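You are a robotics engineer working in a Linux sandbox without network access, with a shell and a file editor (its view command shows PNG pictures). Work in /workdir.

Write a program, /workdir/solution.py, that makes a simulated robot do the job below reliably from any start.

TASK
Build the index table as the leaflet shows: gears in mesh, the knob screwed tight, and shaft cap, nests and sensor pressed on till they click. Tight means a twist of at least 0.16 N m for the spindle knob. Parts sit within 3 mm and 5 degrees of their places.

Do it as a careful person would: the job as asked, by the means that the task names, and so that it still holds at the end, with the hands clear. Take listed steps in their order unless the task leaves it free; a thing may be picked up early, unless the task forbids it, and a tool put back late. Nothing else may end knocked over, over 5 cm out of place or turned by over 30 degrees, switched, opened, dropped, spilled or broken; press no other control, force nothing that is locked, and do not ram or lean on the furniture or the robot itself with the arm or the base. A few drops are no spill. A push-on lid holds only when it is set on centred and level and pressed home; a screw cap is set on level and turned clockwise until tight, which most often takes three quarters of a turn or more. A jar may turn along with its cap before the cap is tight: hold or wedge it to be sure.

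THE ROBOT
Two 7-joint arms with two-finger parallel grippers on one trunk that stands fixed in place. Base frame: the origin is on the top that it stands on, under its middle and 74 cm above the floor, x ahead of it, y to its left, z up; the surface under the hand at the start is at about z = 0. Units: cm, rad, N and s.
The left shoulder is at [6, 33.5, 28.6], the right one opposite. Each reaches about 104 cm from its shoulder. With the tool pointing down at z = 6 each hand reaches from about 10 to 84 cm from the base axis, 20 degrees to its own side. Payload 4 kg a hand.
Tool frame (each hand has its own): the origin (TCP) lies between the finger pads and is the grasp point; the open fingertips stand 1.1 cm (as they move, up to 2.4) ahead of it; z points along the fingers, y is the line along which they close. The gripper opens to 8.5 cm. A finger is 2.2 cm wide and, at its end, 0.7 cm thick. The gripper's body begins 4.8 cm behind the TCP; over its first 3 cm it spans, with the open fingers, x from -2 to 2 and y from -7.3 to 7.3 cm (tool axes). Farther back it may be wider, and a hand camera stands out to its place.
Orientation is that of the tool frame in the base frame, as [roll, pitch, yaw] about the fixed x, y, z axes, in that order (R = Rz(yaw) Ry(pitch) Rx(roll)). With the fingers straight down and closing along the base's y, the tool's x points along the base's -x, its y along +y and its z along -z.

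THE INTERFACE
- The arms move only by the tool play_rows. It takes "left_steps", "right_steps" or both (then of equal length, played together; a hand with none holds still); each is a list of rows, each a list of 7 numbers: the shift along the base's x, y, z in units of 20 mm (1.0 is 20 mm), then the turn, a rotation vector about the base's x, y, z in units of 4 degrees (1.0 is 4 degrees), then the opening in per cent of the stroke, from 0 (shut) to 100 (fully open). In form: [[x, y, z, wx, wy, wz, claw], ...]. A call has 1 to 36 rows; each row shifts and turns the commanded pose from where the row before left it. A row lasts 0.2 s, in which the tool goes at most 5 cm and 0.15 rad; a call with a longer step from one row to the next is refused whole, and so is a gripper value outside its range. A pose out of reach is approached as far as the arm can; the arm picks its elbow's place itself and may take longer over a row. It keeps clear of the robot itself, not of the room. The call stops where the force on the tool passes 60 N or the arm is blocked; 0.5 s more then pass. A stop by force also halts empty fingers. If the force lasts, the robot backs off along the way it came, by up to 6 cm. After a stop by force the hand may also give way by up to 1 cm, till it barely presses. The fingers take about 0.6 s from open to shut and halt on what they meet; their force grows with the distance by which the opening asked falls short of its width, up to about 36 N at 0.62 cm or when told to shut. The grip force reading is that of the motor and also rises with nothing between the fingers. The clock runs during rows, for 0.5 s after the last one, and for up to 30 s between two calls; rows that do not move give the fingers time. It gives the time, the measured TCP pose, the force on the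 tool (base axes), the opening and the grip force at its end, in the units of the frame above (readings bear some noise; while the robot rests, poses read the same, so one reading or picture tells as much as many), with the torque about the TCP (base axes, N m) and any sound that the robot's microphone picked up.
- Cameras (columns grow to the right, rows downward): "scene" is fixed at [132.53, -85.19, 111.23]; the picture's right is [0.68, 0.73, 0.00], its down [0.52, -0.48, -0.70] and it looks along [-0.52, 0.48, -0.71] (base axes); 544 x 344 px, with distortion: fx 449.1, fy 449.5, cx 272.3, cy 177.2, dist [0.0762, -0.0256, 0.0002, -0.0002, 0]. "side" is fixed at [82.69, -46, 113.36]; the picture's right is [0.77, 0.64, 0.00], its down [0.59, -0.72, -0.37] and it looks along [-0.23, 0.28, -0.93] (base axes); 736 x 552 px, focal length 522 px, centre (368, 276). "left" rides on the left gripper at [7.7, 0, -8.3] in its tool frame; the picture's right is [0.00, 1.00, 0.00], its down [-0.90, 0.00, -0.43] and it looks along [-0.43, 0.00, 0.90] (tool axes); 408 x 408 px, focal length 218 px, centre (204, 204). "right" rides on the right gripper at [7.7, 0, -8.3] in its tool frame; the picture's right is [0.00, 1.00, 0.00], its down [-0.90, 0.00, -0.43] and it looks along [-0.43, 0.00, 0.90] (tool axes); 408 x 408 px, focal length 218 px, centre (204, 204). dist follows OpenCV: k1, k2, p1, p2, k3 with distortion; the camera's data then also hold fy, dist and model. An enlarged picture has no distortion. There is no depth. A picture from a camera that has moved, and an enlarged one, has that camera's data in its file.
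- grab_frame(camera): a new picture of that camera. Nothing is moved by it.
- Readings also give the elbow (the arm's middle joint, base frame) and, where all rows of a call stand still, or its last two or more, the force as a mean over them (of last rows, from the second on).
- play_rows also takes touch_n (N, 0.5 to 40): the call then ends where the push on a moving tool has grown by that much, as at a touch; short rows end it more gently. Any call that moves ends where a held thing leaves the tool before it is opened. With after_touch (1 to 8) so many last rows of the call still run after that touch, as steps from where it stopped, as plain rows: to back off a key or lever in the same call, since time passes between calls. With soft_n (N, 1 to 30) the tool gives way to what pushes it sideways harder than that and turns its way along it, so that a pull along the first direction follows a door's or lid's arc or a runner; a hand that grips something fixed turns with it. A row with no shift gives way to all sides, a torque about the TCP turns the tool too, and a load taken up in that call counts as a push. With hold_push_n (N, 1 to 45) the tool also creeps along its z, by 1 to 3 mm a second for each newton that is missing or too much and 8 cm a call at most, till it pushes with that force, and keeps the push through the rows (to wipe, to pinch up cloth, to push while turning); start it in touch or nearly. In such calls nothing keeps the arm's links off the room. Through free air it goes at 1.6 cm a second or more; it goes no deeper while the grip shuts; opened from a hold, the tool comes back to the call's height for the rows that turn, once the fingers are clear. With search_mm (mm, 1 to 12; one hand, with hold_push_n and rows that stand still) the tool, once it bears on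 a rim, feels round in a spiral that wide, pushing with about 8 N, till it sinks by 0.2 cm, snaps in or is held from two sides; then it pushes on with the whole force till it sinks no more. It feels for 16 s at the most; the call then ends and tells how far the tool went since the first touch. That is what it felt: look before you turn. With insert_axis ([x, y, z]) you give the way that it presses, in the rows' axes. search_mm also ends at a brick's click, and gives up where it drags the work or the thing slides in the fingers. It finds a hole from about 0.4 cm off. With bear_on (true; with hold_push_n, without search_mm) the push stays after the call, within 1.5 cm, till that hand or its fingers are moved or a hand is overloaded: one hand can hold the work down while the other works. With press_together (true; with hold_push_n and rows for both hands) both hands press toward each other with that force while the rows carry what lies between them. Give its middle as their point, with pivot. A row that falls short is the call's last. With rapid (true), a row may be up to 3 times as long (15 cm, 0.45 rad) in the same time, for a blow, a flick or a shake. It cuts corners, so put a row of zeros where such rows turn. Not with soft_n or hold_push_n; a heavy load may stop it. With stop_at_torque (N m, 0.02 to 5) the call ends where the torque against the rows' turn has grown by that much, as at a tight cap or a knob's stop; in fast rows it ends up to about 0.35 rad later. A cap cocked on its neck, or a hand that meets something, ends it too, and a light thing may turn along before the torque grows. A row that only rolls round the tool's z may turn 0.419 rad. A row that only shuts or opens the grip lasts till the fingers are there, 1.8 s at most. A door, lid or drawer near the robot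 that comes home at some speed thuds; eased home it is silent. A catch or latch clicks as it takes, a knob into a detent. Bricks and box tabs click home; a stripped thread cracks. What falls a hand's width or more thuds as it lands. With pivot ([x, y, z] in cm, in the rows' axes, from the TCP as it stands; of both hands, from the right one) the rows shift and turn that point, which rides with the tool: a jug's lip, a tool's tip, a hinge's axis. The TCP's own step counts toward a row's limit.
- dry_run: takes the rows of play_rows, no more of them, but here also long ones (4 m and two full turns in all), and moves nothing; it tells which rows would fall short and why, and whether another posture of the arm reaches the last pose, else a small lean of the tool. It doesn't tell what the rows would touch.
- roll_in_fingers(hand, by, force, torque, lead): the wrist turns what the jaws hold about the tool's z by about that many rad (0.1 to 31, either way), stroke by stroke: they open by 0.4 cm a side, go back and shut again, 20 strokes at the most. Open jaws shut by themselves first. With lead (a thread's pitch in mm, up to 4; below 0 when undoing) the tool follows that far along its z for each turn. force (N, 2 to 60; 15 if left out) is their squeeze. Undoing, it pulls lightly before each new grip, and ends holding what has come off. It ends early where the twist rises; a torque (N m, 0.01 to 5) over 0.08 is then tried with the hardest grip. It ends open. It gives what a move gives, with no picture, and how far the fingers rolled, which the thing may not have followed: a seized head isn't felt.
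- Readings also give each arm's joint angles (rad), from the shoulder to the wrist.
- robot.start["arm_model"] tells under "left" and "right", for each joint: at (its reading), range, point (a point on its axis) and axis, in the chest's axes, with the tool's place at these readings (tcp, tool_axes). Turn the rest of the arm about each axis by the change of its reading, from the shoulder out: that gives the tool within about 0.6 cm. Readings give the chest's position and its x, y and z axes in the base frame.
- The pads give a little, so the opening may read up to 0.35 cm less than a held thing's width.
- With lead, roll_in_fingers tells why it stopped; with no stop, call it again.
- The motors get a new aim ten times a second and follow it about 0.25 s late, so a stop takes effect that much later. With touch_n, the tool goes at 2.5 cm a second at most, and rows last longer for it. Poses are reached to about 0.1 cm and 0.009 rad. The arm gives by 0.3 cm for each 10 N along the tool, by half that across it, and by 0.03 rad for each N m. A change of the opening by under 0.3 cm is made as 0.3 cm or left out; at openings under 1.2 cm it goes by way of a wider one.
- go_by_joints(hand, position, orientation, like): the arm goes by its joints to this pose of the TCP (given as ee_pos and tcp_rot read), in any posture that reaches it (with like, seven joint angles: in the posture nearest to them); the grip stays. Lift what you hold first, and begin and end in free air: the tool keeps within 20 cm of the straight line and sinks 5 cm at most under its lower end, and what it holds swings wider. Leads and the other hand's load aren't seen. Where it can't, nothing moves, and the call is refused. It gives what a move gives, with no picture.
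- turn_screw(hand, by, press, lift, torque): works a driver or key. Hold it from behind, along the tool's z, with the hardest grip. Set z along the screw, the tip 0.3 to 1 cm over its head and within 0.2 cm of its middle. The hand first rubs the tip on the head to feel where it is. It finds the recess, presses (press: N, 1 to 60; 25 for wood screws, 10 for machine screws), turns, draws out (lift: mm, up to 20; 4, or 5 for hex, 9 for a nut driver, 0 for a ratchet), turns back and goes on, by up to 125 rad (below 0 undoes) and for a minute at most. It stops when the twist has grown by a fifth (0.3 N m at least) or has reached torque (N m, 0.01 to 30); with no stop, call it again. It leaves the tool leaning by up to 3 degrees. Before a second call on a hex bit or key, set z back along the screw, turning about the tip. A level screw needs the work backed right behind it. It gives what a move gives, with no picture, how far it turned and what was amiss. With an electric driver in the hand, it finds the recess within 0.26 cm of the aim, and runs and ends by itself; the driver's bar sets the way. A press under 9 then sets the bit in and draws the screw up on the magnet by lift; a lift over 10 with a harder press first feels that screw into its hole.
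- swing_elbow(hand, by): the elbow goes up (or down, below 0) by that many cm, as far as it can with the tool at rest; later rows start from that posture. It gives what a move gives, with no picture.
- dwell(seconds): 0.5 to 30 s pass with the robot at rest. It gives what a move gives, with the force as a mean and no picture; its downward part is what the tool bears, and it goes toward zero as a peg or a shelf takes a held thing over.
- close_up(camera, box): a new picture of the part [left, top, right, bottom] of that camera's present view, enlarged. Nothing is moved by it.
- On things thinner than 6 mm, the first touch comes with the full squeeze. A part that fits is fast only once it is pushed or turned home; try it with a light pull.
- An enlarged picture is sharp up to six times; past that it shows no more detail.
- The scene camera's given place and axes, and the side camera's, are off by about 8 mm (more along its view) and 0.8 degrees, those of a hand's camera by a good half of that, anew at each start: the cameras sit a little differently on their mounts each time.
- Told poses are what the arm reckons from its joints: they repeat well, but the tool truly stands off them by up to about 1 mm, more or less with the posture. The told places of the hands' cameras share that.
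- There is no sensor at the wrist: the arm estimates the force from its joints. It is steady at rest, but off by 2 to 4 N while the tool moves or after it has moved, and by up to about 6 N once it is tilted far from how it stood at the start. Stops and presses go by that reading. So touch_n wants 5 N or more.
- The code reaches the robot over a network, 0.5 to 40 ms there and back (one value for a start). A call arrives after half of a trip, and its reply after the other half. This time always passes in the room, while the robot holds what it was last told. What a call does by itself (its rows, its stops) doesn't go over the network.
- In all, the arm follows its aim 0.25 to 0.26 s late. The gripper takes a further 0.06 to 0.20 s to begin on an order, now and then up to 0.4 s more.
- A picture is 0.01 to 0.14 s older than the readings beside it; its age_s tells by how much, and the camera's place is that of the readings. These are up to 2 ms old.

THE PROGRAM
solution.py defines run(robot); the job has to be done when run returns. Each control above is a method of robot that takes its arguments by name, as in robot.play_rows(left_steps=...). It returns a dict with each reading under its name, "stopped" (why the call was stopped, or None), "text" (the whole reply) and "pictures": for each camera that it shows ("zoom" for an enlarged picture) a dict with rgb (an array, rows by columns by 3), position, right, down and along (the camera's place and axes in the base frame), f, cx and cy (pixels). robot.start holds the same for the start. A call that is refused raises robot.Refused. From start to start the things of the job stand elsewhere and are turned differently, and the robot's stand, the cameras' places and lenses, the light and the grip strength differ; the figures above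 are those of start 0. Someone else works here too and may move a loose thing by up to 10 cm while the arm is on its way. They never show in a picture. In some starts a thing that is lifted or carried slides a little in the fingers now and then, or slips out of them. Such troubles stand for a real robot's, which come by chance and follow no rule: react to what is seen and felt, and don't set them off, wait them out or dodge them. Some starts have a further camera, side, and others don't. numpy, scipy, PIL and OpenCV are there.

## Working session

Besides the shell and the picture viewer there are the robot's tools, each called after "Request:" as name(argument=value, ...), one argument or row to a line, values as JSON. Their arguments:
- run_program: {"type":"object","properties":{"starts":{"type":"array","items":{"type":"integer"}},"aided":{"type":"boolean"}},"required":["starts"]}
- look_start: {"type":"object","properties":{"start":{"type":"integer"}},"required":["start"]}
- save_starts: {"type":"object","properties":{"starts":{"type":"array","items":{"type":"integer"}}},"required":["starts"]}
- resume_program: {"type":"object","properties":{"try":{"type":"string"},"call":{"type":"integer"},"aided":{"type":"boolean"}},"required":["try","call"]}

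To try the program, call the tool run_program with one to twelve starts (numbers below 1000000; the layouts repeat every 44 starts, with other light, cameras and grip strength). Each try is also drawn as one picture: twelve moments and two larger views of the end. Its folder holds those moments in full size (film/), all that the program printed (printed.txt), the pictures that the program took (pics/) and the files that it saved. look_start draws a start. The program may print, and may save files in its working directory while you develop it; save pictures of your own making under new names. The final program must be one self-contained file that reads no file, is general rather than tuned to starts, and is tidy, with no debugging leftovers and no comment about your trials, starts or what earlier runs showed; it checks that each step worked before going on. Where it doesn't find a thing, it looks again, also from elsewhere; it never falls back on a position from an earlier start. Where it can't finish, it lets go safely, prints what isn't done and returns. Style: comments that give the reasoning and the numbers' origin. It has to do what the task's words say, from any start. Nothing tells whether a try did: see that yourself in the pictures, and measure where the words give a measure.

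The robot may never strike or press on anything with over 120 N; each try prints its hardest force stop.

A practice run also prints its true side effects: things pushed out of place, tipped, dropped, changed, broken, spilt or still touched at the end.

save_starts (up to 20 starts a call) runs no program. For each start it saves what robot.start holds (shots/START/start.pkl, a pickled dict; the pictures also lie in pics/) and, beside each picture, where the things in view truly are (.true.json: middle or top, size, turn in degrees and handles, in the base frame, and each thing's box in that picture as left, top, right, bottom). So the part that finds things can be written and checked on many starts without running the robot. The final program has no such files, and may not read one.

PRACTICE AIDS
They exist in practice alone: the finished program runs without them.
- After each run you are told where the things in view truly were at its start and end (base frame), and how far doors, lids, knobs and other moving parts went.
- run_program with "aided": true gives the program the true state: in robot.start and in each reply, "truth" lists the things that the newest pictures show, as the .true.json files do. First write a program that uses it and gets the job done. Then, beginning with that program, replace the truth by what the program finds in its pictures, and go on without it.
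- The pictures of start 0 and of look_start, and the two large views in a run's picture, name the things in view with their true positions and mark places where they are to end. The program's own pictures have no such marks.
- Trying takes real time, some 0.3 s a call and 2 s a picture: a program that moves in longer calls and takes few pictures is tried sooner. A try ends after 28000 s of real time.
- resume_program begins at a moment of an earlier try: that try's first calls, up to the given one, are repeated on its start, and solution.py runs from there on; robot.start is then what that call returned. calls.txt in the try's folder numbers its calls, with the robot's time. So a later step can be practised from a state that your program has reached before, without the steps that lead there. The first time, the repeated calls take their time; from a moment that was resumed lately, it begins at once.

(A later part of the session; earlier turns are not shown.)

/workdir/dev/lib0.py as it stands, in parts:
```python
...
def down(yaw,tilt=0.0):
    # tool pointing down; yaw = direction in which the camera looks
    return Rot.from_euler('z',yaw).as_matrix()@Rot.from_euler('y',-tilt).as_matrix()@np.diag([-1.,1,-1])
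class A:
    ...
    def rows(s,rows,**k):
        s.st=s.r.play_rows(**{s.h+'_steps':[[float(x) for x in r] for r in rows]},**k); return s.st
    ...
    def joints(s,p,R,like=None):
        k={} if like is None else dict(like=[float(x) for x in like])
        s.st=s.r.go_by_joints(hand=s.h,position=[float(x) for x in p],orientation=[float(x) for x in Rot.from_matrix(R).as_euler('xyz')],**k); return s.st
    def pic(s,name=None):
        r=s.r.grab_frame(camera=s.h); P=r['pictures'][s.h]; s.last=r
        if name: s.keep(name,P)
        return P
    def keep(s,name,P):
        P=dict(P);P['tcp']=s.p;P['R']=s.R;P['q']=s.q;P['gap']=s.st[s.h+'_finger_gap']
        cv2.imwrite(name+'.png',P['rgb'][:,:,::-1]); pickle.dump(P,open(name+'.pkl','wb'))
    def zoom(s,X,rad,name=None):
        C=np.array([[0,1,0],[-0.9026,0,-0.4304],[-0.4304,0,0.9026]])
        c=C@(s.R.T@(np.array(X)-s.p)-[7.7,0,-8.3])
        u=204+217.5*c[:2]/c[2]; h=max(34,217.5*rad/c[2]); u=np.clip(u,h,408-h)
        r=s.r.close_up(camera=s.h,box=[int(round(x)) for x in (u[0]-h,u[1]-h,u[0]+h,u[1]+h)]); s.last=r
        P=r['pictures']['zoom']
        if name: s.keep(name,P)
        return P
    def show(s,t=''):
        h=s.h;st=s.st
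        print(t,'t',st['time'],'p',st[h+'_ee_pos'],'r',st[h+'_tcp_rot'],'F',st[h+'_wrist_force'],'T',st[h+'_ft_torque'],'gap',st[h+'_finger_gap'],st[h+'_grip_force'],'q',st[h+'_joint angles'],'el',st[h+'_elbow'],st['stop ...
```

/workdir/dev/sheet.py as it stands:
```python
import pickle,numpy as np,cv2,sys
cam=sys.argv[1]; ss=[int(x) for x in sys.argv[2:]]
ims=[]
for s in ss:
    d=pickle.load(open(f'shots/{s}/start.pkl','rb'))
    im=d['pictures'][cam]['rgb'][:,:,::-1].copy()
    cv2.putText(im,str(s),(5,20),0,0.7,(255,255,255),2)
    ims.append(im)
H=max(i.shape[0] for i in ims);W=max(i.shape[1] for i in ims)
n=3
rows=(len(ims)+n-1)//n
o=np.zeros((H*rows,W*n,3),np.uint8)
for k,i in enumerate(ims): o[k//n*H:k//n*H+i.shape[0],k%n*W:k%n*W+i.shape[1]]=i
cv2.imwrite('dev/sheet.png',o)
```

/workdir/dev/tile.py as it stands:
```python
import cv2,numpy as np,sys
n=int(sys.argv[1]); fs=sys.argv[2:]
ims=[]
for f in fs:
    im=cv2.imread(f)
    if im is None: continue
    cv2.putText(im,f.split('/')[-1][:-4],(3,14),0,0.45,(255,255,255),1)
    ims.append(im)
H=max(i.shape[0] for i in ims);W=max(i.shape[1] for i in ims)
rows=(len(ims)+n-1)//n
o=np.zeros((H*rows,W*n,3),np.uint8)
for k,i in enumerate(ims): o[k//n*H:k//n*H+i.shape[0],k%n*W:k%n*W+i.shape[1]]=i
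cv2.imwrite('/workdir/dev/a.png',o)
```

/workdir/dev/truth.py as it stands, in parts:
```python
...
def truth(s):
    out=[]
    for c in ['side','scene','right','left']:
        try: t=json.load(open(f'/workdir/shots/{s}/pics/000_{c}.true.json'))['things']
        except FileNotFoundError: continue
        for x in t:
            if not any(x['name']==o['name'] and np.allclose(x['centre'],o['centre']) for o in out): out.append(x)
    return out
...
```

View /workdir/dev/sheet.png

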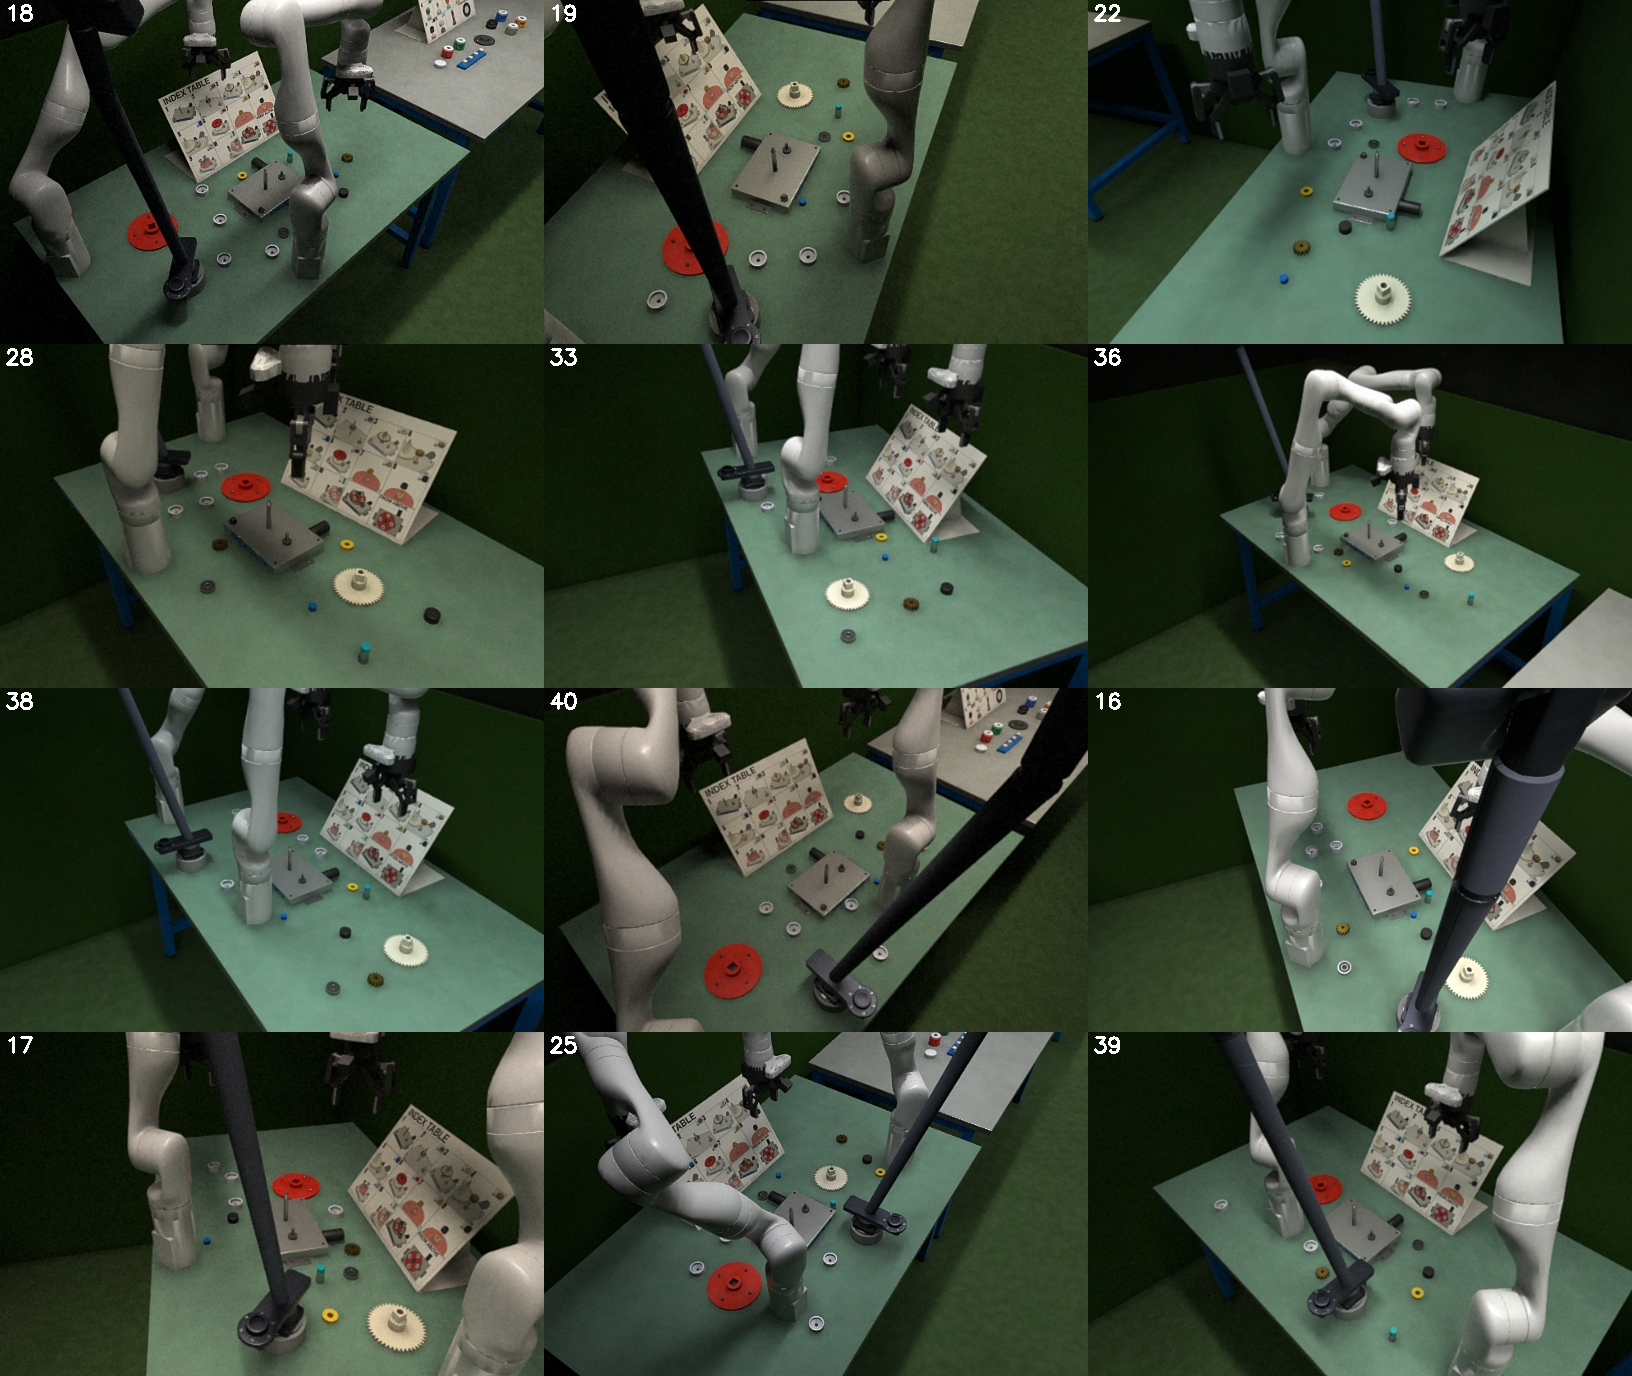

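```bash
cd /workdir; cat > dev/vw.py <<'E'
import numpy as np, cv2, pickle
class View:
    def __init__(s,P):
        s.P=P; s.rgb=P['rgb']; s.C=np.array(P['position'],float)
        R=np.array([P['right'],P['down'],P['along']],float); u,_,vt=np.linalg.svd(R); s.R=u@vt
        s.f=np.array([P['f'],P.get('fy',P['f'])]); s.c=np.array([P['cx'],P['cy']])-0.5; s.dist=P.get('dist')
    def px(s,X):
        c=(np.asarray(X,float)-s.C)@s.R.T; z=np.where(c[...,2:]>1e-3,c[...,2:],np.nan); x=c[...,:2]/z
        if s.dist is not None:
            r2=np.minimum((x**2).sum(-1,keepdims=True),1.5); x=x*(1+s.dist[0]*r2+s.dist[1]*r2**2)
        return np.nan_to_num(x*s.f+s.c,nan=-1e4)
    def ray(s,u):
        x=(np.asarray(u,float)-s.c)/s.f
        if s.dist is not None:
            x0=x.copy()
            for _ in range(5): r2=(x**2).sum(-1,keepdims=True); x=x0/(1+s.dist[0]*r2+s.dist[1]*r2**2)
        return np.concatenate([x,np.ones_like(x[...,:1])],-1)@s.R
    def hit(s,u,z):
        d=s.ray(u); return s.C+d*((z-s.C[2])/d[...,2:])
    def ortho(s,c,half,res,z):
        # columns: +x, rows: -y
        g=np.arange(-half,half+1e-9,res); X=np.stack(np.broadcast_arrays(c[0]+g[None,:],c[1]-g[:,None],z),-1)
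        u=s.px(X).astype(np.float32); return cv2.remap(s.rgb,u[...,0],u[...,1],cv2.INTER_LINEAR)
def load(f): return View(pickle.load(open(f,'rb')))
def start(s): 
    d=pickle.load(open(f'/workdir/shots/{s}/start.pkl','rb')); return d,{k:View(p) for k,p in d['pictures'].items()}
E
python3 - <<'E'
import sys; sys.path.insert(0,'dev')
from vw import *; from truth import truth
ims=[]
for s in [0,4,1,2,18,33,25,36,16,22,39,12]:
    d,V=start(s); L=[x for x in truth(s) if x['name']=='leaflet'][0]
    a=np.radians(L['yaw']); R=np.array([[np.cos(a),-np.sin(a),0],[np.sin(a),np.cos(a),0],[0,0,1]])
    gx=np.arange(-90,90,1/3); gy=np.arange(35,-85,-1/3)
    X=np.stack(np.broadcast_arrays(gx[None,:],gy[:,None],0.),-1)@R.T+[*L['centre'][:2],0]
    u=V['side'].px(X).astype(np.float32); o=cv2.remap(V['side'].rgb,u[...,0],u[...,1],cv2.INTER_LINEAR)[:,:,::-1].copy()
    for P in [(0,0),(6,33.5),(6,-33.5)]:
        l=R[:2,:2].T@(np.array(P)-L['centre'][:2]); cv2.circle(o,(int((l[0]+90)*3),int((35-l[1])*3)),14,(255,0,255),1)
    for k in range(-80,90,20): cv2.line(o,((k+90)*3,0),((k+90)*3,8),(255,255,255)); cv2.line(o,(0,(35-k)*3),(8,(35-k)*3),(255,255,255))
    cv2.putText(o,str(s),(15,30),0,0.7,(255,255,255),2); ims.append(o)
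cv2.imwrite('dev/a.png',np.vstack([np.hstack(ims[i:i+3]) for i in range(0,12,3)]))
E
```

```text
(no output)
```

View /workdir/dev/a.png

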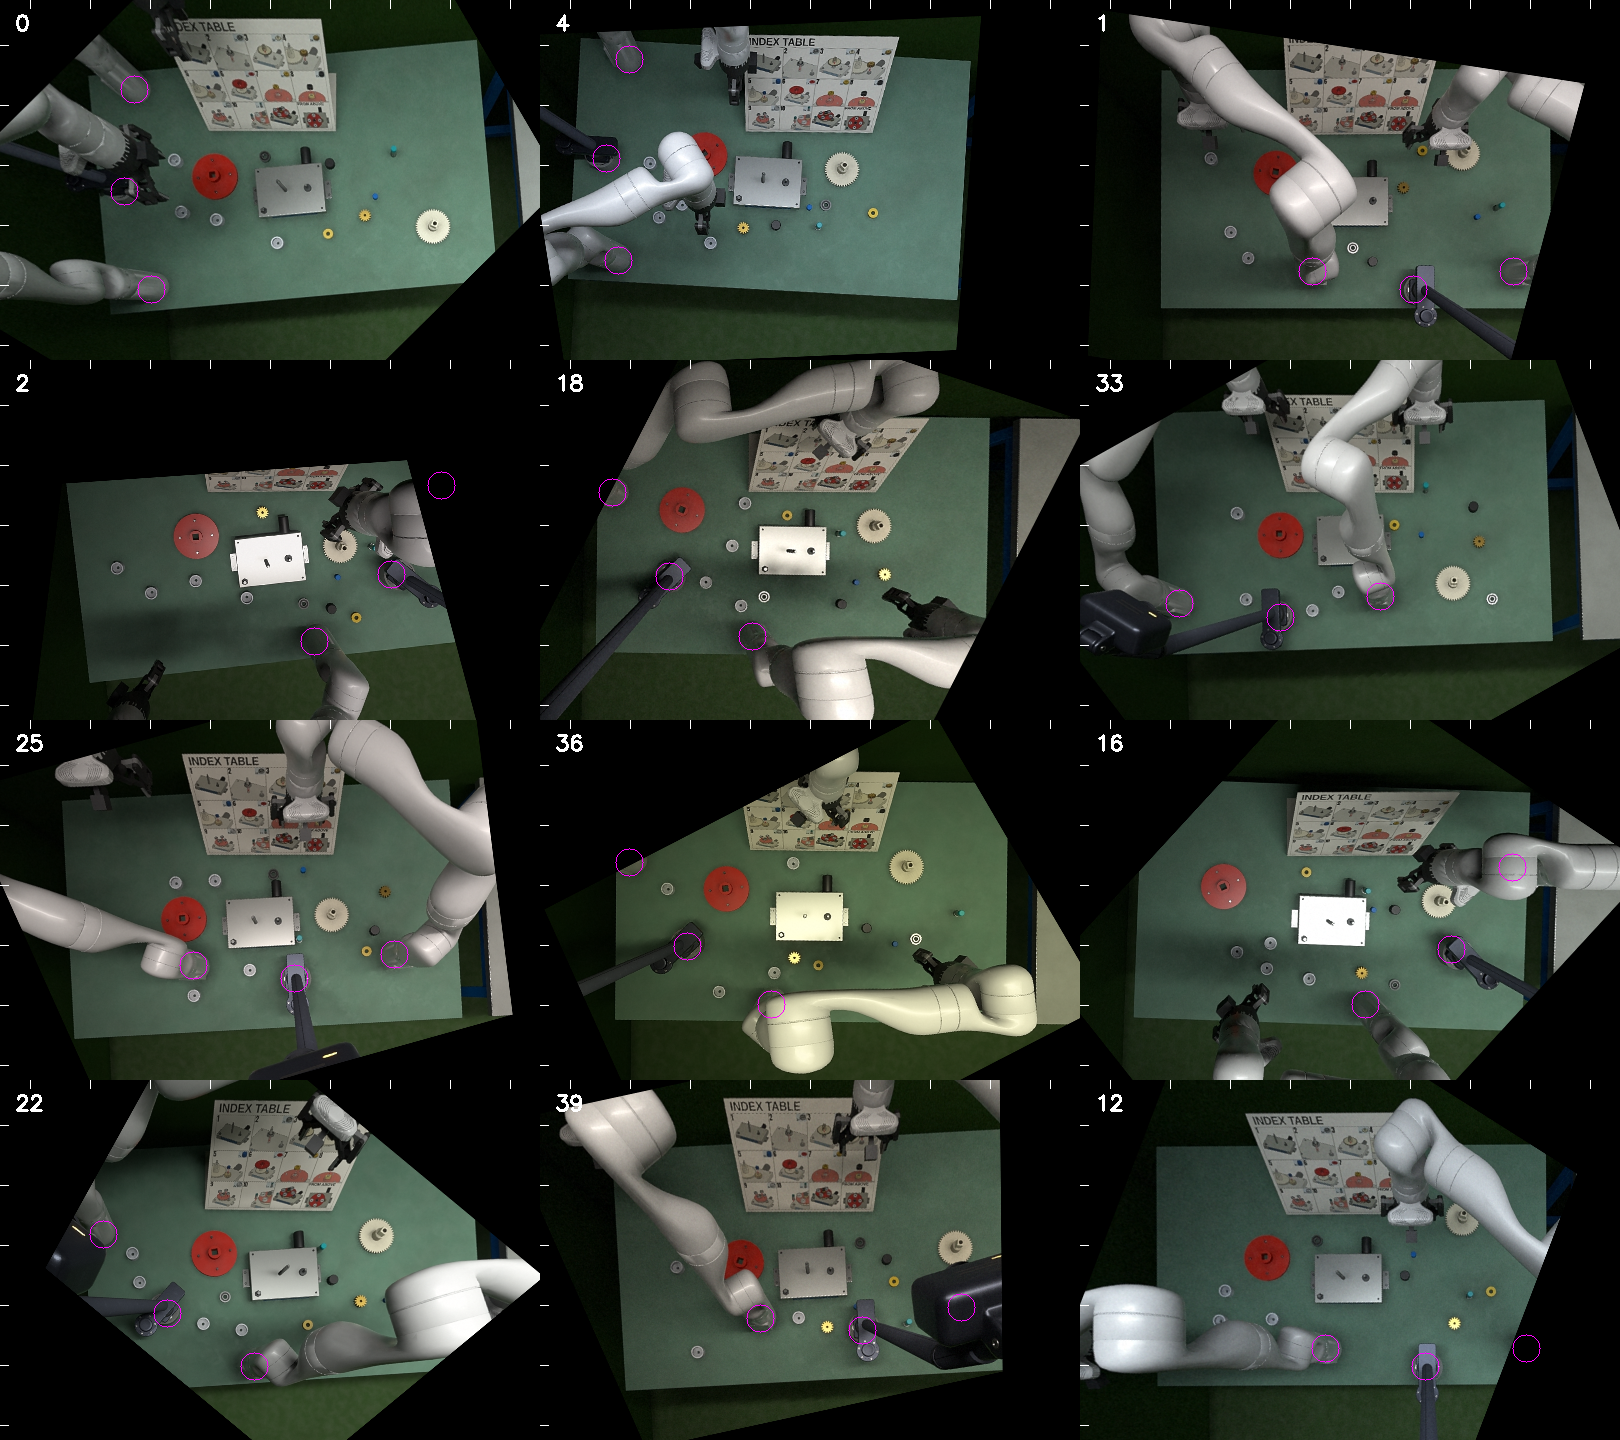

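```bash
cd /workdir; cat >> dev/vw.py <<'E'
def tri(obs):
    A=np.zeros((3,3));b=np.zeros(3)
    for v,u in obs:
        d=v.ray(np.array(u,float));d/=np.linalg.norm(d);M=np.eye(3)-np.outer(d,d);A+=M;b+=M@v.C
    X=np.linalg.solve(A,b); return X,[float(np.linalg.norm(v.px(X)-u).round(1)) for v,u in obs]
E
python3 - <<'E'
import sys; sys.path.insert(0,'dev')
from vw import *
np.set_printoptions(precision=2,suppress=True)
d='runs/005_start0/'
z0,z2,z5=[load(d+f'bz{k}.pkl') for k in (0,2,5)]
s0,s2,s5,s6=[load(d+f'bs{k}.pkl') for k in (0,2,5,6)]
print('c1',tri([(z0,(93,65)),(z2,(315,70)),(z5,(92,274))]))
print('c2',tri([(z0,(344,67)),(z2,(324,281)),(z5,(72,53))]))
print('c4',tri([(z0,(123,330)),(z5,(360,277))]))
print('stud',tri([(z0,(118,99)),(z2,(291,106)),(z5,(109,262))]))
print('shaft',tri([(z0,(213,307)),(z2,(81,236)),(z5,(334,195))]))
print('spindle',tri([(s0,(237,352)),(s2,(83,300)),(s5,(317,210)),(s6,(247,137))]))
print('h1',tri([(z0,(325,85)),(z2,(311,272)),(z5,(86,72))]))
print('h2',tri([(z0,(133,322)),(z2,(8,134)),(z5,(350,267))]))
print('h3',tri([(z0,(289,324)),(z5,(401,77))]))
E
```

```text
c1 (array([ 43.32, -14.08,   1.57]), [1.4, 3.1, 1.4])
c2 (array([43.52,  2.19,  1.49]), [1.6, 1.0, 0.8])
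c4 (array([ 65.95, -14.53,   1.23]), [0.3, 0.3])
stud (array([ 45.2 , -12.28,   2.92]), [2.0, 3.3, 2.7])
shaft (array([60.72, -6.23,  4.52]), [2.2, 3.1, 0.7])
spindle (array([53.04, -6.13, 10.6 ]), [6.7, 10.8, 7.4, 11.2])
h1 (array([44.52,  1.04,  1.73]), [0.8, 1.7, 2.2])
h2 (array([ 64.73, -13.36,   1.64]), [1.2, 2.4, 0.8])
h3 (array([65.03,  0.79,  1.39]), [0.8, 1.1])
```

```bash
cd /workdir; cat > dev/kin0.py <<'E'
def turn(axis,a):
    a=np.asarray(a,float)[...,None,None]; x,y,z=axis
    K=np.array([[0,-z,y],[z,0,-x],[-y,x,0.]])
    return np.eye(3)+np.sin(a)*K+(1-np.cos(a))*(K@K)
class Chain:
    def __init__(s,start,h):
        m=start['arm_model'][h]; A=np.array(start['chest axes']).T; o=np.array(start['chest position'])
        s.axis=np.array(m['axis'])@A.T; s.axis/=np.linalg.norm(s.axis,axis=1,keepdims=True)
        s.point=np.array(m['point'])@A.T+o; s.tcp=A@m['tcp']+o; s.tool=A@np.array(m['tool_axes']).T
        s.lim=np.array(m['range'])
        R,t=s.frames(-np.array(m['at'])[None]); R,t=R[0],t[0]
        s.axis=np.einsum('kij,kj->ki',R,s.axis); s.point=np.einsum('kij,kj->ki',R,s.point)+t
        s.tcp=R[6]@s.tcp+t[6]; s.tool=R[6]@s.tool
        s.sign=np.sign(s.axis[:,1]+s.axis[:,2])
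        s.shoulder=np.r_[s.point[0,:2],s.point[1,2]]
    def frames(s,q):
        R=np.eye(3)[None]; t=np.zeros((1,3)); Rs=[];ts=[]
        for k in range(7):
            T=turn(s.axis[k],q[:,k]); t=t+np.einsum('nij,nj->ni',R,s.point[k]-T@s.point[k]); R=R@T
            Rs.append(R);ts.append(t)
        return np.stack(Rs,1),np.stack(ts,1)
    def fk(s,q):
        R,t=s.frames(q); return R[:,6]@s.tcp+t[:,6],R[:,6]@s.tool
    def ik(s,p,R,swivel=0.0):
        p=np.atleast_2d(p); R=R.reshape(-1,3,3)
        a=s.point[3,2]-s.point[1,2]; b=s.point[5,2]-s.point[3,2]; L=s.tcp[2]-s.point[5,2]
        w=p-L*R[:,:,2]-s.shoulder; r=np.hypot(w[:,0],w[:,1])
        q=np.zeros((len(w),7))
        q[:,0]=np.arctan2(w[:,1],w[:,0])-np.arcsin(np.clip((s.point[5,1]-s.point[0,1])/r,-1,1))
        q[:,3]=np.arccos(np.clip(((w**2).sum(1)-a*a-b*b)/(2*a*b),-1,0.99))
        q[:,1]=np.arctan2(r,w[:,2])-np.arctan2(b*np.sin(q[:,3]),a+b*np.cos(q[:,3]))
        M=(turn((0,0,1),q[:,0])@turn((0,1,0),q[:,1]+q[:,3])).transpose(0,2,1)@R@s.tool.T
        k=np.where(M[:,0,2]>=0,1,-1)
        q[:,4]=np.arctan2(k*M[:,1,2],k*M[:,0,2]); q[:,5]=k*np.arccos(np.clip(M[:,2,2],-1,1)); q[:,6]=np.arctan2(k*M[:,2,1],-k*M[:,2,0])
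        q*=s.sign; q[:,2]=swivel
        for _ in range(8):
            Rs,ts=s.frames(q); tip=Rs[:,6]@s.tcp+ts[:,6]
            e=np.hstack([p-tip,30*Rot.from_matrix(R@(Rs[:,6]@s.tool).transpose(0,2,1)).as_rotvec()])
            ax=np.einsum('nkij,kj->nki',Rs,s.axis); pt=np.einsum('nkij,kj->nki',Rs,s.point)+ts
            J=np.concatenate([np.cross(ax,tip[:,None]-pt),30*ax],2); J[:,2]=0
            q+=np.clip((J@np.linalg.solve(J.transpose(0,2,1)@J+0.5*np.eye(6),e[...,None]))[...,0],-.4,.4)
        return q,(np.linalg.norm(e,axis=1)<0.05)&((q>s.lim[:,0]+.05)&(q<s.lim[:,1]-.05)).all(1)
E
python3 - <<'E'
exec(open('dev/lib0.py').read()+open('dev/kin0.py').read())
np.set_printoptions(precision=3,suppress=True,linewidth=150)
for s in [0,21]:
  d=pickle.load(open(f'shots/{s}/start.pkl','rb'))
  for h in ['left','right']:
    c=Chain(d,h); 
    if s==0: print(c.axis.T,c.point.T,c.tcp,c.tool,c.sign,sep='\n')
    print(c.point[[1,3,5]].ravel(),c.tcp,c.fk(np.array([d[h+'_joint angles']]))[0]-d[h+'_ee_pos'])
    for yaw in [0,1.5,3.1,-1.5]: print(yaw,*c.ik(np.array([50,c.shoulder[1],10]),down(yaw)))
E
python3 dev/sheet.py side 21 1 41
```

```text
[[ 0.  0. -0.  0.  0.  0. -0.]
 [ 0.  1.  0.  1. -0.  1. -0.]
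 [-1.  0.  1.  0.  1.  0.  1.]]
[[  6.007   6.011   6.002   6.      6.      5.999   6.002]
 [ 32.999  33.54   34.17   33.535  32.9    32.883  32.868]
 [ 15.76   28.59   49.632  70.667  91.513 102.105 118.855]]
[  5.998  32.865 133.055]
[[-1. -0. -0.]
 [ 0. -1. -0.]
 [-0. -0.  1.]]
[-1.  1.  1.  1.  1.  1.  1.]
[  6.011  33.54   28.59    6.     33.535  70.667   5.999  32.883 102.105] [  5.998  32.865 133.055] [[ 0.042  0.004 -0.045]]
0 [[-0.003  0.569  0.     1.827 -0.     0.746 -3.139]] [False]
1.5 [[-0.003  0.569  0.     1.827 -0.     0.746  1.645]] [ True]
3.1 [[-0.003  0.569  0.     1.827 -0.     0.746  0.045]] [ True]
-1.5 [[-0.003  0.569  0.     1.827 -0.     0.746 -1.639]] [ True]
[[ 0.  0.  0.  0.  0.  0.  0.]
 [ 0.  1. -0.  1.  0.  1.  0.]
 [ 1.  0. -1.  0. -1.  0. -1.]]
[[  5.993   5.992   5.994   5.994   5.994   5.993   5.994]
 [-33.001 -33.541 -34.178 -33.539 -32.906 -32.888 -32.871]
 [ 15.76   28.59   49.63   70.668  91.507 102.103 118.843]]
[  5.992 -32.876 133.053]
[[-1. -0. -0.]
 [ 0. -1. -0.]
 [-0. -0.  1.]]
[ 1.  1. -1.  1. -1.  1. -1.]
[  5.992 -33.541  28.59    5.994 -33.539  70.668   5.993 -32.888 102.103] [  5.992 -32.876 133.053] [[0.012 0.042 0.01 ]]
0 [[-0.003  0.569  0.     1.827  0.     0.746 -3.139]] [False]
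1.5 [[-0.003  0.569  0.     1.826  0.     0.746 -1.639]] [ True]
3.1 [[-0.003  0.569  0.     1.827  0.     0.746 -0.039]] [ True]
-1.5 [[-0.003  0.569  0.     1.827  0.     0.746  1.644]] [ True]
[  6.002  33.561  28.59    5.996  33.561  70.674   5.995  32.898 102.111] [  6.001  32.89  133.061] [[0.014 0.047 0.004]]
0 [[-0.003  0.569  0.     1.827 -0.     0.746 -3.138]] [False]
1.5 [[-0.003  0.569  0.     1.827 -0.     0.746  1.645]] [ True]
3.1 [[-0.003  0.569  0.     1.827 -0.     0.746  0.045]] [ True]
-1.5 [[-0.003  0.569  0.     1.827 -0.     0.746 -1.638]] [ True]
[  6.    -33.517  28.59    5.999 -33.516  70.665   6.    -32.857 102.107] [  5.996 -32.847 133.057] [[ 0.079 -0.034  0.039]]
0 [[-0.003  0.569  0.     1.827 -0.     0.746 -3.139]] [False]
1.5 [[-0.003  0.569  0.     1.827 -0.     0.746 -1.639]] [ True]
3.1 [[-0.003  0.569  0.     1.827 -0.     0.746 -0.038]] [ True]
-1.5 [[-0.003  0.569  0.     1.827 -0.     0.746  1.645]] [ True]
```

View /workdir/dev/sheet.png

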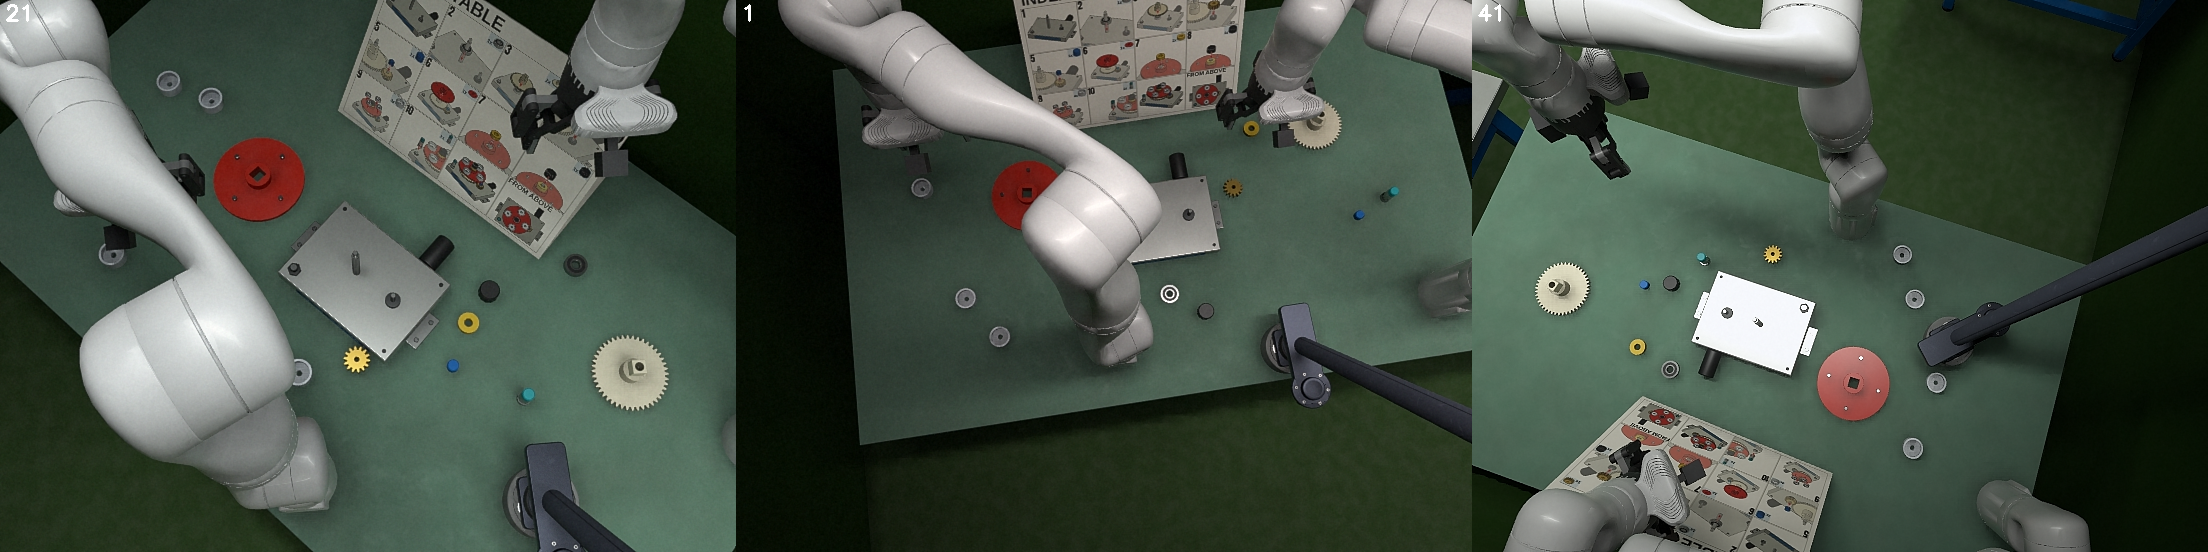

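```bash
cd /workdir; python3 - <<'E'
import sys; sys.path.insert(0,'dev')
from vw import *; from truth import truth
d,V=start(21); print(V['side'].hit([357,272],1.8),V['side'].hit([392,300],2.5),V['side'].hit([293,270],2.5)); print([(x['name'],x['centre'],x['yaw']) for x in truth(21)])
E
cat > dev/e.py <<'E'
def run(robot):
    a=A(robot,'right'); l=A(robot,'left'); c=Chain(robot.start,'right'); cl=Chain(robot.start,'left')
    def go(p,R,a=a,c=c):
        q,ok=c.ik(np.array(p,float),R)
        if not ok[0]: print('no ik',p,q); return False
        t=time.time(); t1=a.st['time']
        try: a.joints(p,R,q[0])
        except robot.Refused as e: print('refused',e); return False
        print('go real %.1f sim %.1f'%(time.time()-t,a.st['time']-t1),'dp',(a.p-p).round(2),'dr',Rot.from_matrix(a.R@R.T).as_rotvec().round(3),'dq',(a.q-q[0]).round(2),a.st['stopped']); return True
    def look(X,dist,yaw,tilt):
        R=down(yaw,tilt); ray=R@[-np.sin(.3),0,np.cos(.3)]
        return go(np.array(X)-ray*dist-R@[7.7,0,-8.3],R)
    go([25,70,25],down(-2.),l,cl)
    v=robot.start['pictures']['side']
    S=np.array([36.5,23.5,4]); 
    k=0
    for yaw,tilt in [(2.0,-.3),(2.9,-.3),(-2.0,-.3),(-1.0,-.3),(0.3,-.3),(2.2,0.6),(-2.2,0.5),(0.2,0.6)]:
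        if look(S,30,yaw,tilt):
            t=time.time(); a.zoom(S,15,f'b{k}'); print('zoom',time.time()-t); a.zoom(S+[0,0,3],5,f's{k}')
        k+=1
    go([35,5,25],down(2.5))
    for n,X,rad,yaw in [('large',[18,-17,2.6],7,2.9),('sensor',[15,0,2.3],3,2.9),('knob',[32,3,1],2.5,2.5),('cap',[21,10,1],2,3.0),('small',[23,24,1],3,3.0),('collar',[27,7,.5],2.5,3.0)]:
        for j,tilt in enumerate([-.1,.75]):
            if look(X,25,yaw,tilt): a.zoom(X,rad,f'{n}{j}')
    go([40,0,25],down(3.1,0.8)); a.pic('trunk0')
    go([40,0,35],down(3.1,1.2)); a.pic('trunk1')
    go([30,-10,25],down(2.5,0.8)); a.pic('trunk2')
    go([35,5,20],down(2.5))
    for g in [100,50,20,0]:
        a.rows([[0,0,0,0,0,0,g]]*2); a.show(g); a.pic(f'f{g}'); a.zoom(a.p,4,f'fz{g}')
    for cam,box in [('scene',[200,0,440,150]),('side',[400,0,736,300])]:
        a.keep('hand_'+cam,robot.grab_frame(camera=cam)['pictures'][cam])
E
cat dev/lib0.py dev/kin0.py dev/e.py > solution.py
```

```text
[36.15093295 22.35635542  1.8       ] [30.98052076 17.32521828  2.5       ] [36.99090601 32.27234198  2.5       ]
[('bearing', [35.2, -11.3, 0.5], 89.0), ('large gear', [17.5, -16.6, 2.6], -3.0), ('small gear', [22.7, 24.3, 0.7], -74.0), ('index disc', [54.4, 38.1, 1.2], -139.0), ('collar', [27.1, 6.7, 0.5], 108.0), ('shaft cap', [20.7, 9.9, 0.7], -154.0), ('spindle knob', [31.9, 2.9, 1.0], -112.0), ('position sensor', [14.9, -0.1, 2.3], 142.0), ('workpiece nest', [69.5, 45.7, 0.9], -83.0), ('workpiece nest', [21.4, 33.2, 0.9], 102.0), ('workpiece nest', [73.4, 52.9, 0.9], -133.0), ('workpiece nest', [42.7, 61.7, 0.9], 37.0), ('leaflet', [58.3, 2.6, 13.3], -134.0)]
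```

```bash
cd /workdir; python3 - <<'E'
import sys; sys.path.insert(0,'dev')
from vw import *; from truth import truth
print([(x['name'],x['centre'],x['yaw']) for x in truth(4)])
s=open('dev/e.py').read()
s=s.replace("go([25,70,25],down(-2.),l,cl)","go([36,22,30],down(2.8),l,cl)")
s=s.replace("S=np.array([36.5,23.5,4])","S=np.array([59.5,-4.5,4])")
s=s.replace("[(2.0,-.3),(2.9,-.3),(-2.0,-.3),(-1.0,-.3),(0.3,-.3),(2.2,0.6),(-2.2,0.5),(0.2,0.6)]","[(1.2,-.3),(2.2,-.3),(-2.8,-.3),(-1.5,-.3),(-0.2,-.3),(-0.1,0.5),(1.2,0.6),(1.8,0.8)]")
s=s.replace("go([35,5,25],down(2.5))","go([55,-20,25],down(1.5))")
a=s.index("[('large'"); b=s.index("]:",a)
T={x['name']:x['centre'] for x in truth(4)}
s=s[:a]+repr([('large',T['large gear'],7,1.1),('sensor',T['position sensor'],3,1.2),('knob',T['spindle knob'],2.5,1.2),('cap',T['shaft cap'],2,1.5),('small',T['small gear'],3,1.2),('disc',T['index disc'],8,1.7)])[:-1]+s[b:]
s=s.replace("go([40,0,25],down(3.1,0.8))","go([40,-15,25],down(2.8,0.8))").replace("go([40,0,35],down(3.1,1.2))","go([40,-25,40],down(2.6,1.3))").replace("go([30,-10,25],down(2.5,0.8))","go([35,-25,25],down(2.3,0.8))").replace("go([35,5,20],down(2.5))","go([55,-35,15],down(2.5))")
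s=s.replace("a.keep('hand_'+cam,robot.grab_frame(camera=cam)['pictures'][cam])","v=robot.start['pictures'][cam]; cc=np.array([v['right'],v['down'],v['along']])@(a.p+[0,0,14]-v['position']); u=cc[:2]/cc[2]*v['f']+[v['cx'],v['cy']]; h=18*v['f']/cc[2]; a.keep('hand_'+cam,robot.close_up(camera=cam,box=[int(x) for x in (max(0,u[0]-h),max(0,u[1]-h),u[0]+h,u[1]+h)])['pictures']['zoom'])")
open('dev/e.py','w').write(s)
d,V=start(4); print(V['scene'].hit([841-544-0,530-344],1.8))
E
cat dev/lib0.py dev/kin0.py dev/e.py > solution.py
```

```text
[('bearing', [74.2, -12.0, 0.5], -171.0), ('large gear', [78.9, 0.2, 2.6], 48.0), ('small gear', [47.3, -21.1, 0.7], 117.0), ('index disc', [33.2, 2.3, 1.2], 130.0), ('collar', [89.9, -13.7, 0.5], -152.0), ('shaft cap', [68.7, -13.0, 0.7], -57.0), ('spindle knob', [58.0, -19.6, 1.0], 128.0), ('position sensor', [71.9, -19.4, 2.3], 110.0), ('workpiece nest', [36.8, -26.7, 0.9], -113.0), ('workpiece nest', [15.5, -1.6, 0.9], 27.0), ('workpiece nest', [26.8, -14.6, 0.9], -56.0), ('workpiece nest', [19.6, -19.3, 0.9], -179.0), ('leaflet', [66.9, 21.5, 13.3], 3.0)]
[54.01309402 -3.52258594  1.8       ]
```

Request:
run_program(
  starts=[4],
)

```text
start 4: the program ran to its end; ended at 115 s after 62 calls; force stops 0; side effects: none; picture: runs/006_start4/film.png
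truly, at the start (base frame, cm): bearing middle [74.2, -12.0, 0.5], turned -171.0 degrees; large gear middle [78.9, 0.2, 2.6], turned 48.0 degrees; small gear middle [47.3, -21.1, 0.7], turned 117.0 degrees; index disc middle [33.2, 2.3, 1.2], turned 130.0 degrees; collar middle [89.9, -13.7, 0.5], turned -152.0 degrees; shaft cap middle [68.7, -13.0, 0.7], turned -57.0 degrees; spindle knob middle [58.0, -19.6, 1.0], turned 128.0 degrees; position sensor middle [71.9, -19.4, 2.3], turned 110.0 degrees; workpiece nest middle [36.8, -26.7, 0.9], turned -113.0 degrees; workpiece nest middle [15.5, -1.6, 0.9], turned 27.0 degrees; workpiece nest middle [26.8, -14.6, 0.9], turned -56.0 degrees; workpiece nest middle [19.6, -19.3, 0.9], turned -179.0 degrees; leaflet middle [66.9, 21.5, 13.3], turned 3.0 degrees
truly, at the end (base frame, cm): bearing middle [74.2, -12.0, 0.5], turned -171.0 degrees; large gear middle [78.9, 0.2, 2.6], turned 48.0 degrees; small gear middle [47.3, -21.1, 0.7], turned 117.0 degrees; index disc middle [33.2, 2.3, 1.2], turned 130.0 degrees; collar middle [89.9, -13.7, 0.5], turned -152.0 degrees; shaft cap middle [68.7, -13.0, 0.7], turned -57.0 degrees; spindle knob middle [58.0, -19.6, 1.0], turned 128.0 degrees; position sensor middle [71.9, -19.4, 2.3], turned 110.0 degrees; workpiece nest middle [36.8, -26.7, 0.9], turned -113.0 degrees; workpiece nest middle [15.5, -1.6, 0.9], turned 27.0 degrees; workpiece nest middle [26.8, -14.6, 0.9], turned -56.0 degrees; workpiece nest middle [19.6, -19.3, 0.9], turned -179.0 degrees; leaflet middle [66.9, 21.5, 13.3], turned 3.0 degrees
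724
  -2.50481103]]
go real 3.4 sim 3.7 dp [0.05 0.   0.01] dr [-0.001 -0.001 -0.001] dq [ 0.  0. -0. -0.  0. -0. -0.] None
go real 3.4 sim 3.7 dp [ 0.03  0.03 -0.03] dr [0.001 0.001 0.001] dq [ 0.01  0.    0.05 -0.01 -0.05  0.    0.01] None
go real 3.2 sim 3.8 dp [-0.02  0.01 -0.  ] dr [0.001 0.001 0.004] dq [-0.    0.   -0.   -0.    0.01  0.   -0.  ] None
go real 3.4 sim 4.2 dp [-0.01  0.    0.03] dr [-0.001  0.001 -0.002] dq [ 0.02  0.    0.04 -0.   -0.02  0.    0.01] None
go real 4.2 sim 5.1 dp [ 0.04 -0.04  0.06] dr [-0.003 -0.002 -0.002] dq [-0. -0. -0.  0.  0. -0.  0.] None
go real 3.8 sim 4.3 dp [ 0.03 -0.01 -0.03] dr [0.002 0.001 0.   ] dq [ 0.    0.    0.01 -0.   -0.02 -0.    0.01] None
go real 3.0 sim 3.5 dp [-0.01 -0.    0.02] dr [-0.001 -0.    -0.001] dq [-0. -0. -0.  0.  0. -0. -0.] None
go real 4.0 sim 4.3 dp [-0.06  0.03  0.02] dr [-0.001 -0.001  0.003] dq [ 0.02 -0.    0.03  0.   -0.02 -0.    0.02] None
go real 5.5 sim 6.0 dp [ 0.01 -0.04 -0.05] dr [ 0.003  0.002 -0.001] dq [-0.  0. -0. -0.  0.  0. -0.] None
go real 5.9 sim 6.4 dp [0.03 0.03 0.01] dr [-0.001 -0.001  0.001] dq [ 0.  0.  0. -0.  0.  0. -0.] None
go real 5.7 sim 6.5 dp [ 0.01 -0.05  0.02] dr [-0.001  0.004  0.003] dq [-0.01  0.   -0.01 -0.    0.01 -0.   -0.01] None
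go real 3.8 sim 3.7 dp [-0.03 -0.01 -0.03] dr [-0.003 -0.     0.   ] dq [-0.  0. -0.  0.  0. -0. -0.] None
no ik [40, -25, 40] [[-0.12520154  0.79734438  0.          1.08723285 -0.63728391  2.4276313
  -0.62776303]]
go real 1.8 sim 1.9 dp [-0.01  0.02 -0.02] dr [-0.001  0.    -0.004] dq [ 0. -0.  0.  0. -0. -0.  0.] None
go real 2.3 sim 2.5 dp [ 0.   -0.01  0.  ] dr [-0.     0.003  0.004] dq [ 0.01  0.    0.01 -0.   -0.01  0.    0.01] None
100 t 111.2 p [55.0, -35.01, 14.97] r [3.14, 0.0, -0.638] F [-1.1, 2.5, -1.3] T [-0.47, -0.19, -0.01] gap 8.51 0.0 q [-0.033, 0.581, 0.014, 1.59, -0.007, 0.969, -0.588] el [29.11, -34.3, 63.72] None
50 t 112.6 p [55.0, -35.01, 14.97] r [3.14, 0.0, -0.638] F [-1.1, 2.6, -1.4] T [-0.47, -0.2, -0.01] gap 4.25 0.1 q [-0.033, 0.581, 0.014, 1.59, -0.009, 0.969, -0.588] el [29.11, -34.3, 63.72] None
20 t 114.0 p [55.0, -35.01, 14.97] r [3.14, 0.0, -0.638] F [-1.2, 2.6, -1.3] T [-0.47, -0.21, -0.01] gap 1.76 0.0 q [-0.033, 0.583, 0.014, 1.59, -0.009, 0.969, -0.588] el [29.11, -34.3, 63.72] None
0 t 115.2 p [55.0, -35.01, 14.96] r [3.14, 0.0, -0.638] F [-1.1, 2.5, -1.3] T [-0.47, -0.2, -0.01] gap 0.0 32.8 q [-0.033, 0.583, 0.014, 1.59, -0.009, 0.969, -0.588] el [29.11, -34.3, 63.72] None
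```

```bash
cd /workdir; d=$(ls -d runs/*|tail -1); head -30 $d/printed.txt | cut -c1-170; python3 dev/tile.py 4 $d/b{0,2,5,7}.png $d/s{0,2,6,7}.png $d/{large,sensor}{0,1}.png $d/{knob,cap,small,disc}1.png
```

```text
go real 4.7 sim 7.8 dp [ 0.01 -0.01  0.02] dr [-0.002  0.001 -0.   ] dq [-0.14  0.01 -0.14 -0.01  0.    0.   -0.01] None
no ik [61.27673908  0.07004232 23.79520155] [[ 0.61631867  1.14829769  0.          0.14153947  0.13362096  2.0673499
  -2.54309062]]
go real 10.0 sim 20.7 dp [ 0.01 -0.03 -0.04] dr [0.002 0.004 0.   ] dq [ 0.    0.    0.01 -0.   -0.01  0.    0.01] None
zoom 1.2248306274414062
go real 4.4 sim 4.9 dp [0.03 0.03 0.03] dr [ 0.001 -0.002  0.001] dq [-0.01 -0.   -0.01  0.    0.   -0.   -0.  ] None
zoom 0.6496891975402832
go real 4.5 sim 5.7 dp [-0.05 -0.02 -0.01] dr [-0.002  0.001 -0.   ] dq [-0.01  0.   -0.03 -0.    0.02 -0.   -0.01] None
zoom 0.9196224212646484
no ik [64.30553424 -5.47413002 23.79520155] [[ 0.36273823  1.17060566  0.          0.14153947 -0.13006361  2.07024344
   2.56351615]]
go real 2.8 sim 3.4 dp [-0.02  0.02 -0.03] dr [-0.003 -0.003  0.003] dq [ 0.    0.    0.    0.    0.01 -0.   -0.  ] None
zoom 0.6521291732788086
go real 7.7 sim 9.8 dp [-0.01 -0.04 -0.02] dr [-0.    -0.001  0.002] dq [ 0.01  0.    0.02  0.   -0.01  0.    0.01] None
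zoom 1.0293309688568115
go real 2.3 sim 2.8 dp [ 0.03 -0.03  0.  ] dr [-0.004 -0.002 -0.004] dq [-0.01 -0.   -0.02  0.    0.02 -0.01 -0.01] None
zoom 0.6683402061462402
go real 2.8 sim 3.4 dp [0.   0.03 0.05] dr [ 0.     0.002 -0.002] dq [ 0.  0.  0. -0. -0.  0. -0.] None
no ik [79.74649267  1.86315464 18.07441257] [[ 0.47648163  1.2730428   0.          0.14153947  0.08430004  1.8069724
  -2.50481103]]
go real 3.4 sim 3.7 dp [0.05 0.   0.01] dr [-0.001 -0.001 -0.001] dq [ 0.  0. -0. -0.  0. -0. -0.] None
go real 3.4 sim 3.7 dp [ 0.03  0.03 -0.03] dr [0.001 0.001 0.001] dq [ 0.01  0.    0.05 -0.01 -0.05  0.    0.01] None
go real 3.2 sim 3.8 dp [-0.02  0.01 -0.  ] dr [0.001 0.001 0.004] dq [-0.    0.   -0.   -0.    0.01  0.   -0.  ] None
go real 3.4 sim 4.2 dp [-0.01  0.    0.03] dr [-0.001  0.001 -0.002] dq [ 0.02  0.    0.04 -0.   -0.02  0.    0.01] None
go real 4.2 sim 5.1 dp [ 0.04 -0.04  0.06] dr [-0.003 -0.002 -0.002] dq [-0. -0. -0.  0.  0. -0.  0.] None
go real 3.8 sim 4.3 dp [ 0.03 -0.01 -0.03] dr [0.002 0.001 0.   ] dq [ 0.    0.    0.01 -0.   -0.02 -0.    0.01] None
go real 3.0 sim 3.5 dp [-0.01 -0.    0.02] dr [-0.001 -0.    -0.001] dq [-0. -0. -0.  0.  0. -0. -0.] None
go real 4.0 sim 4.3 dp [-0.06  0.03  0.02] dr [-0.001 -0.001  0.003] dq [ 0.02 -0.    0.03  0.   -0.02 -0.    0.02] None
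go real 5.5 sim 6.0 dp [ 0.01 -0.04 -0.05] dr [ 0.003  0.002 -0.001] dq [-0.  0. -0. -0.  0.  0. -0.] None
go real 5.9 sim 6.4 dp [0.03 0.03 0.01] dr [-0.001 -0.001  0.001] dq [ 0.  0.  0. -0.  0.  0. -0.] None[ WARN:0@0.013] global loadsave.cpp:275 findDecoder imread_('runs/006_start4/b0.png'): can't open/read file: check file path/integrity
[ WARN:0@0.030] global loadsave.cpp:275 findDecoder imread_('runs/006_start4/s0.png'): can't open/read file: check file path/integrity
[ WARN:0@0.045] global loadsave.cpp:275 findDecoder imread_('runs/006_start4/large0.png'): can't open/read file: check file path/integrity
```

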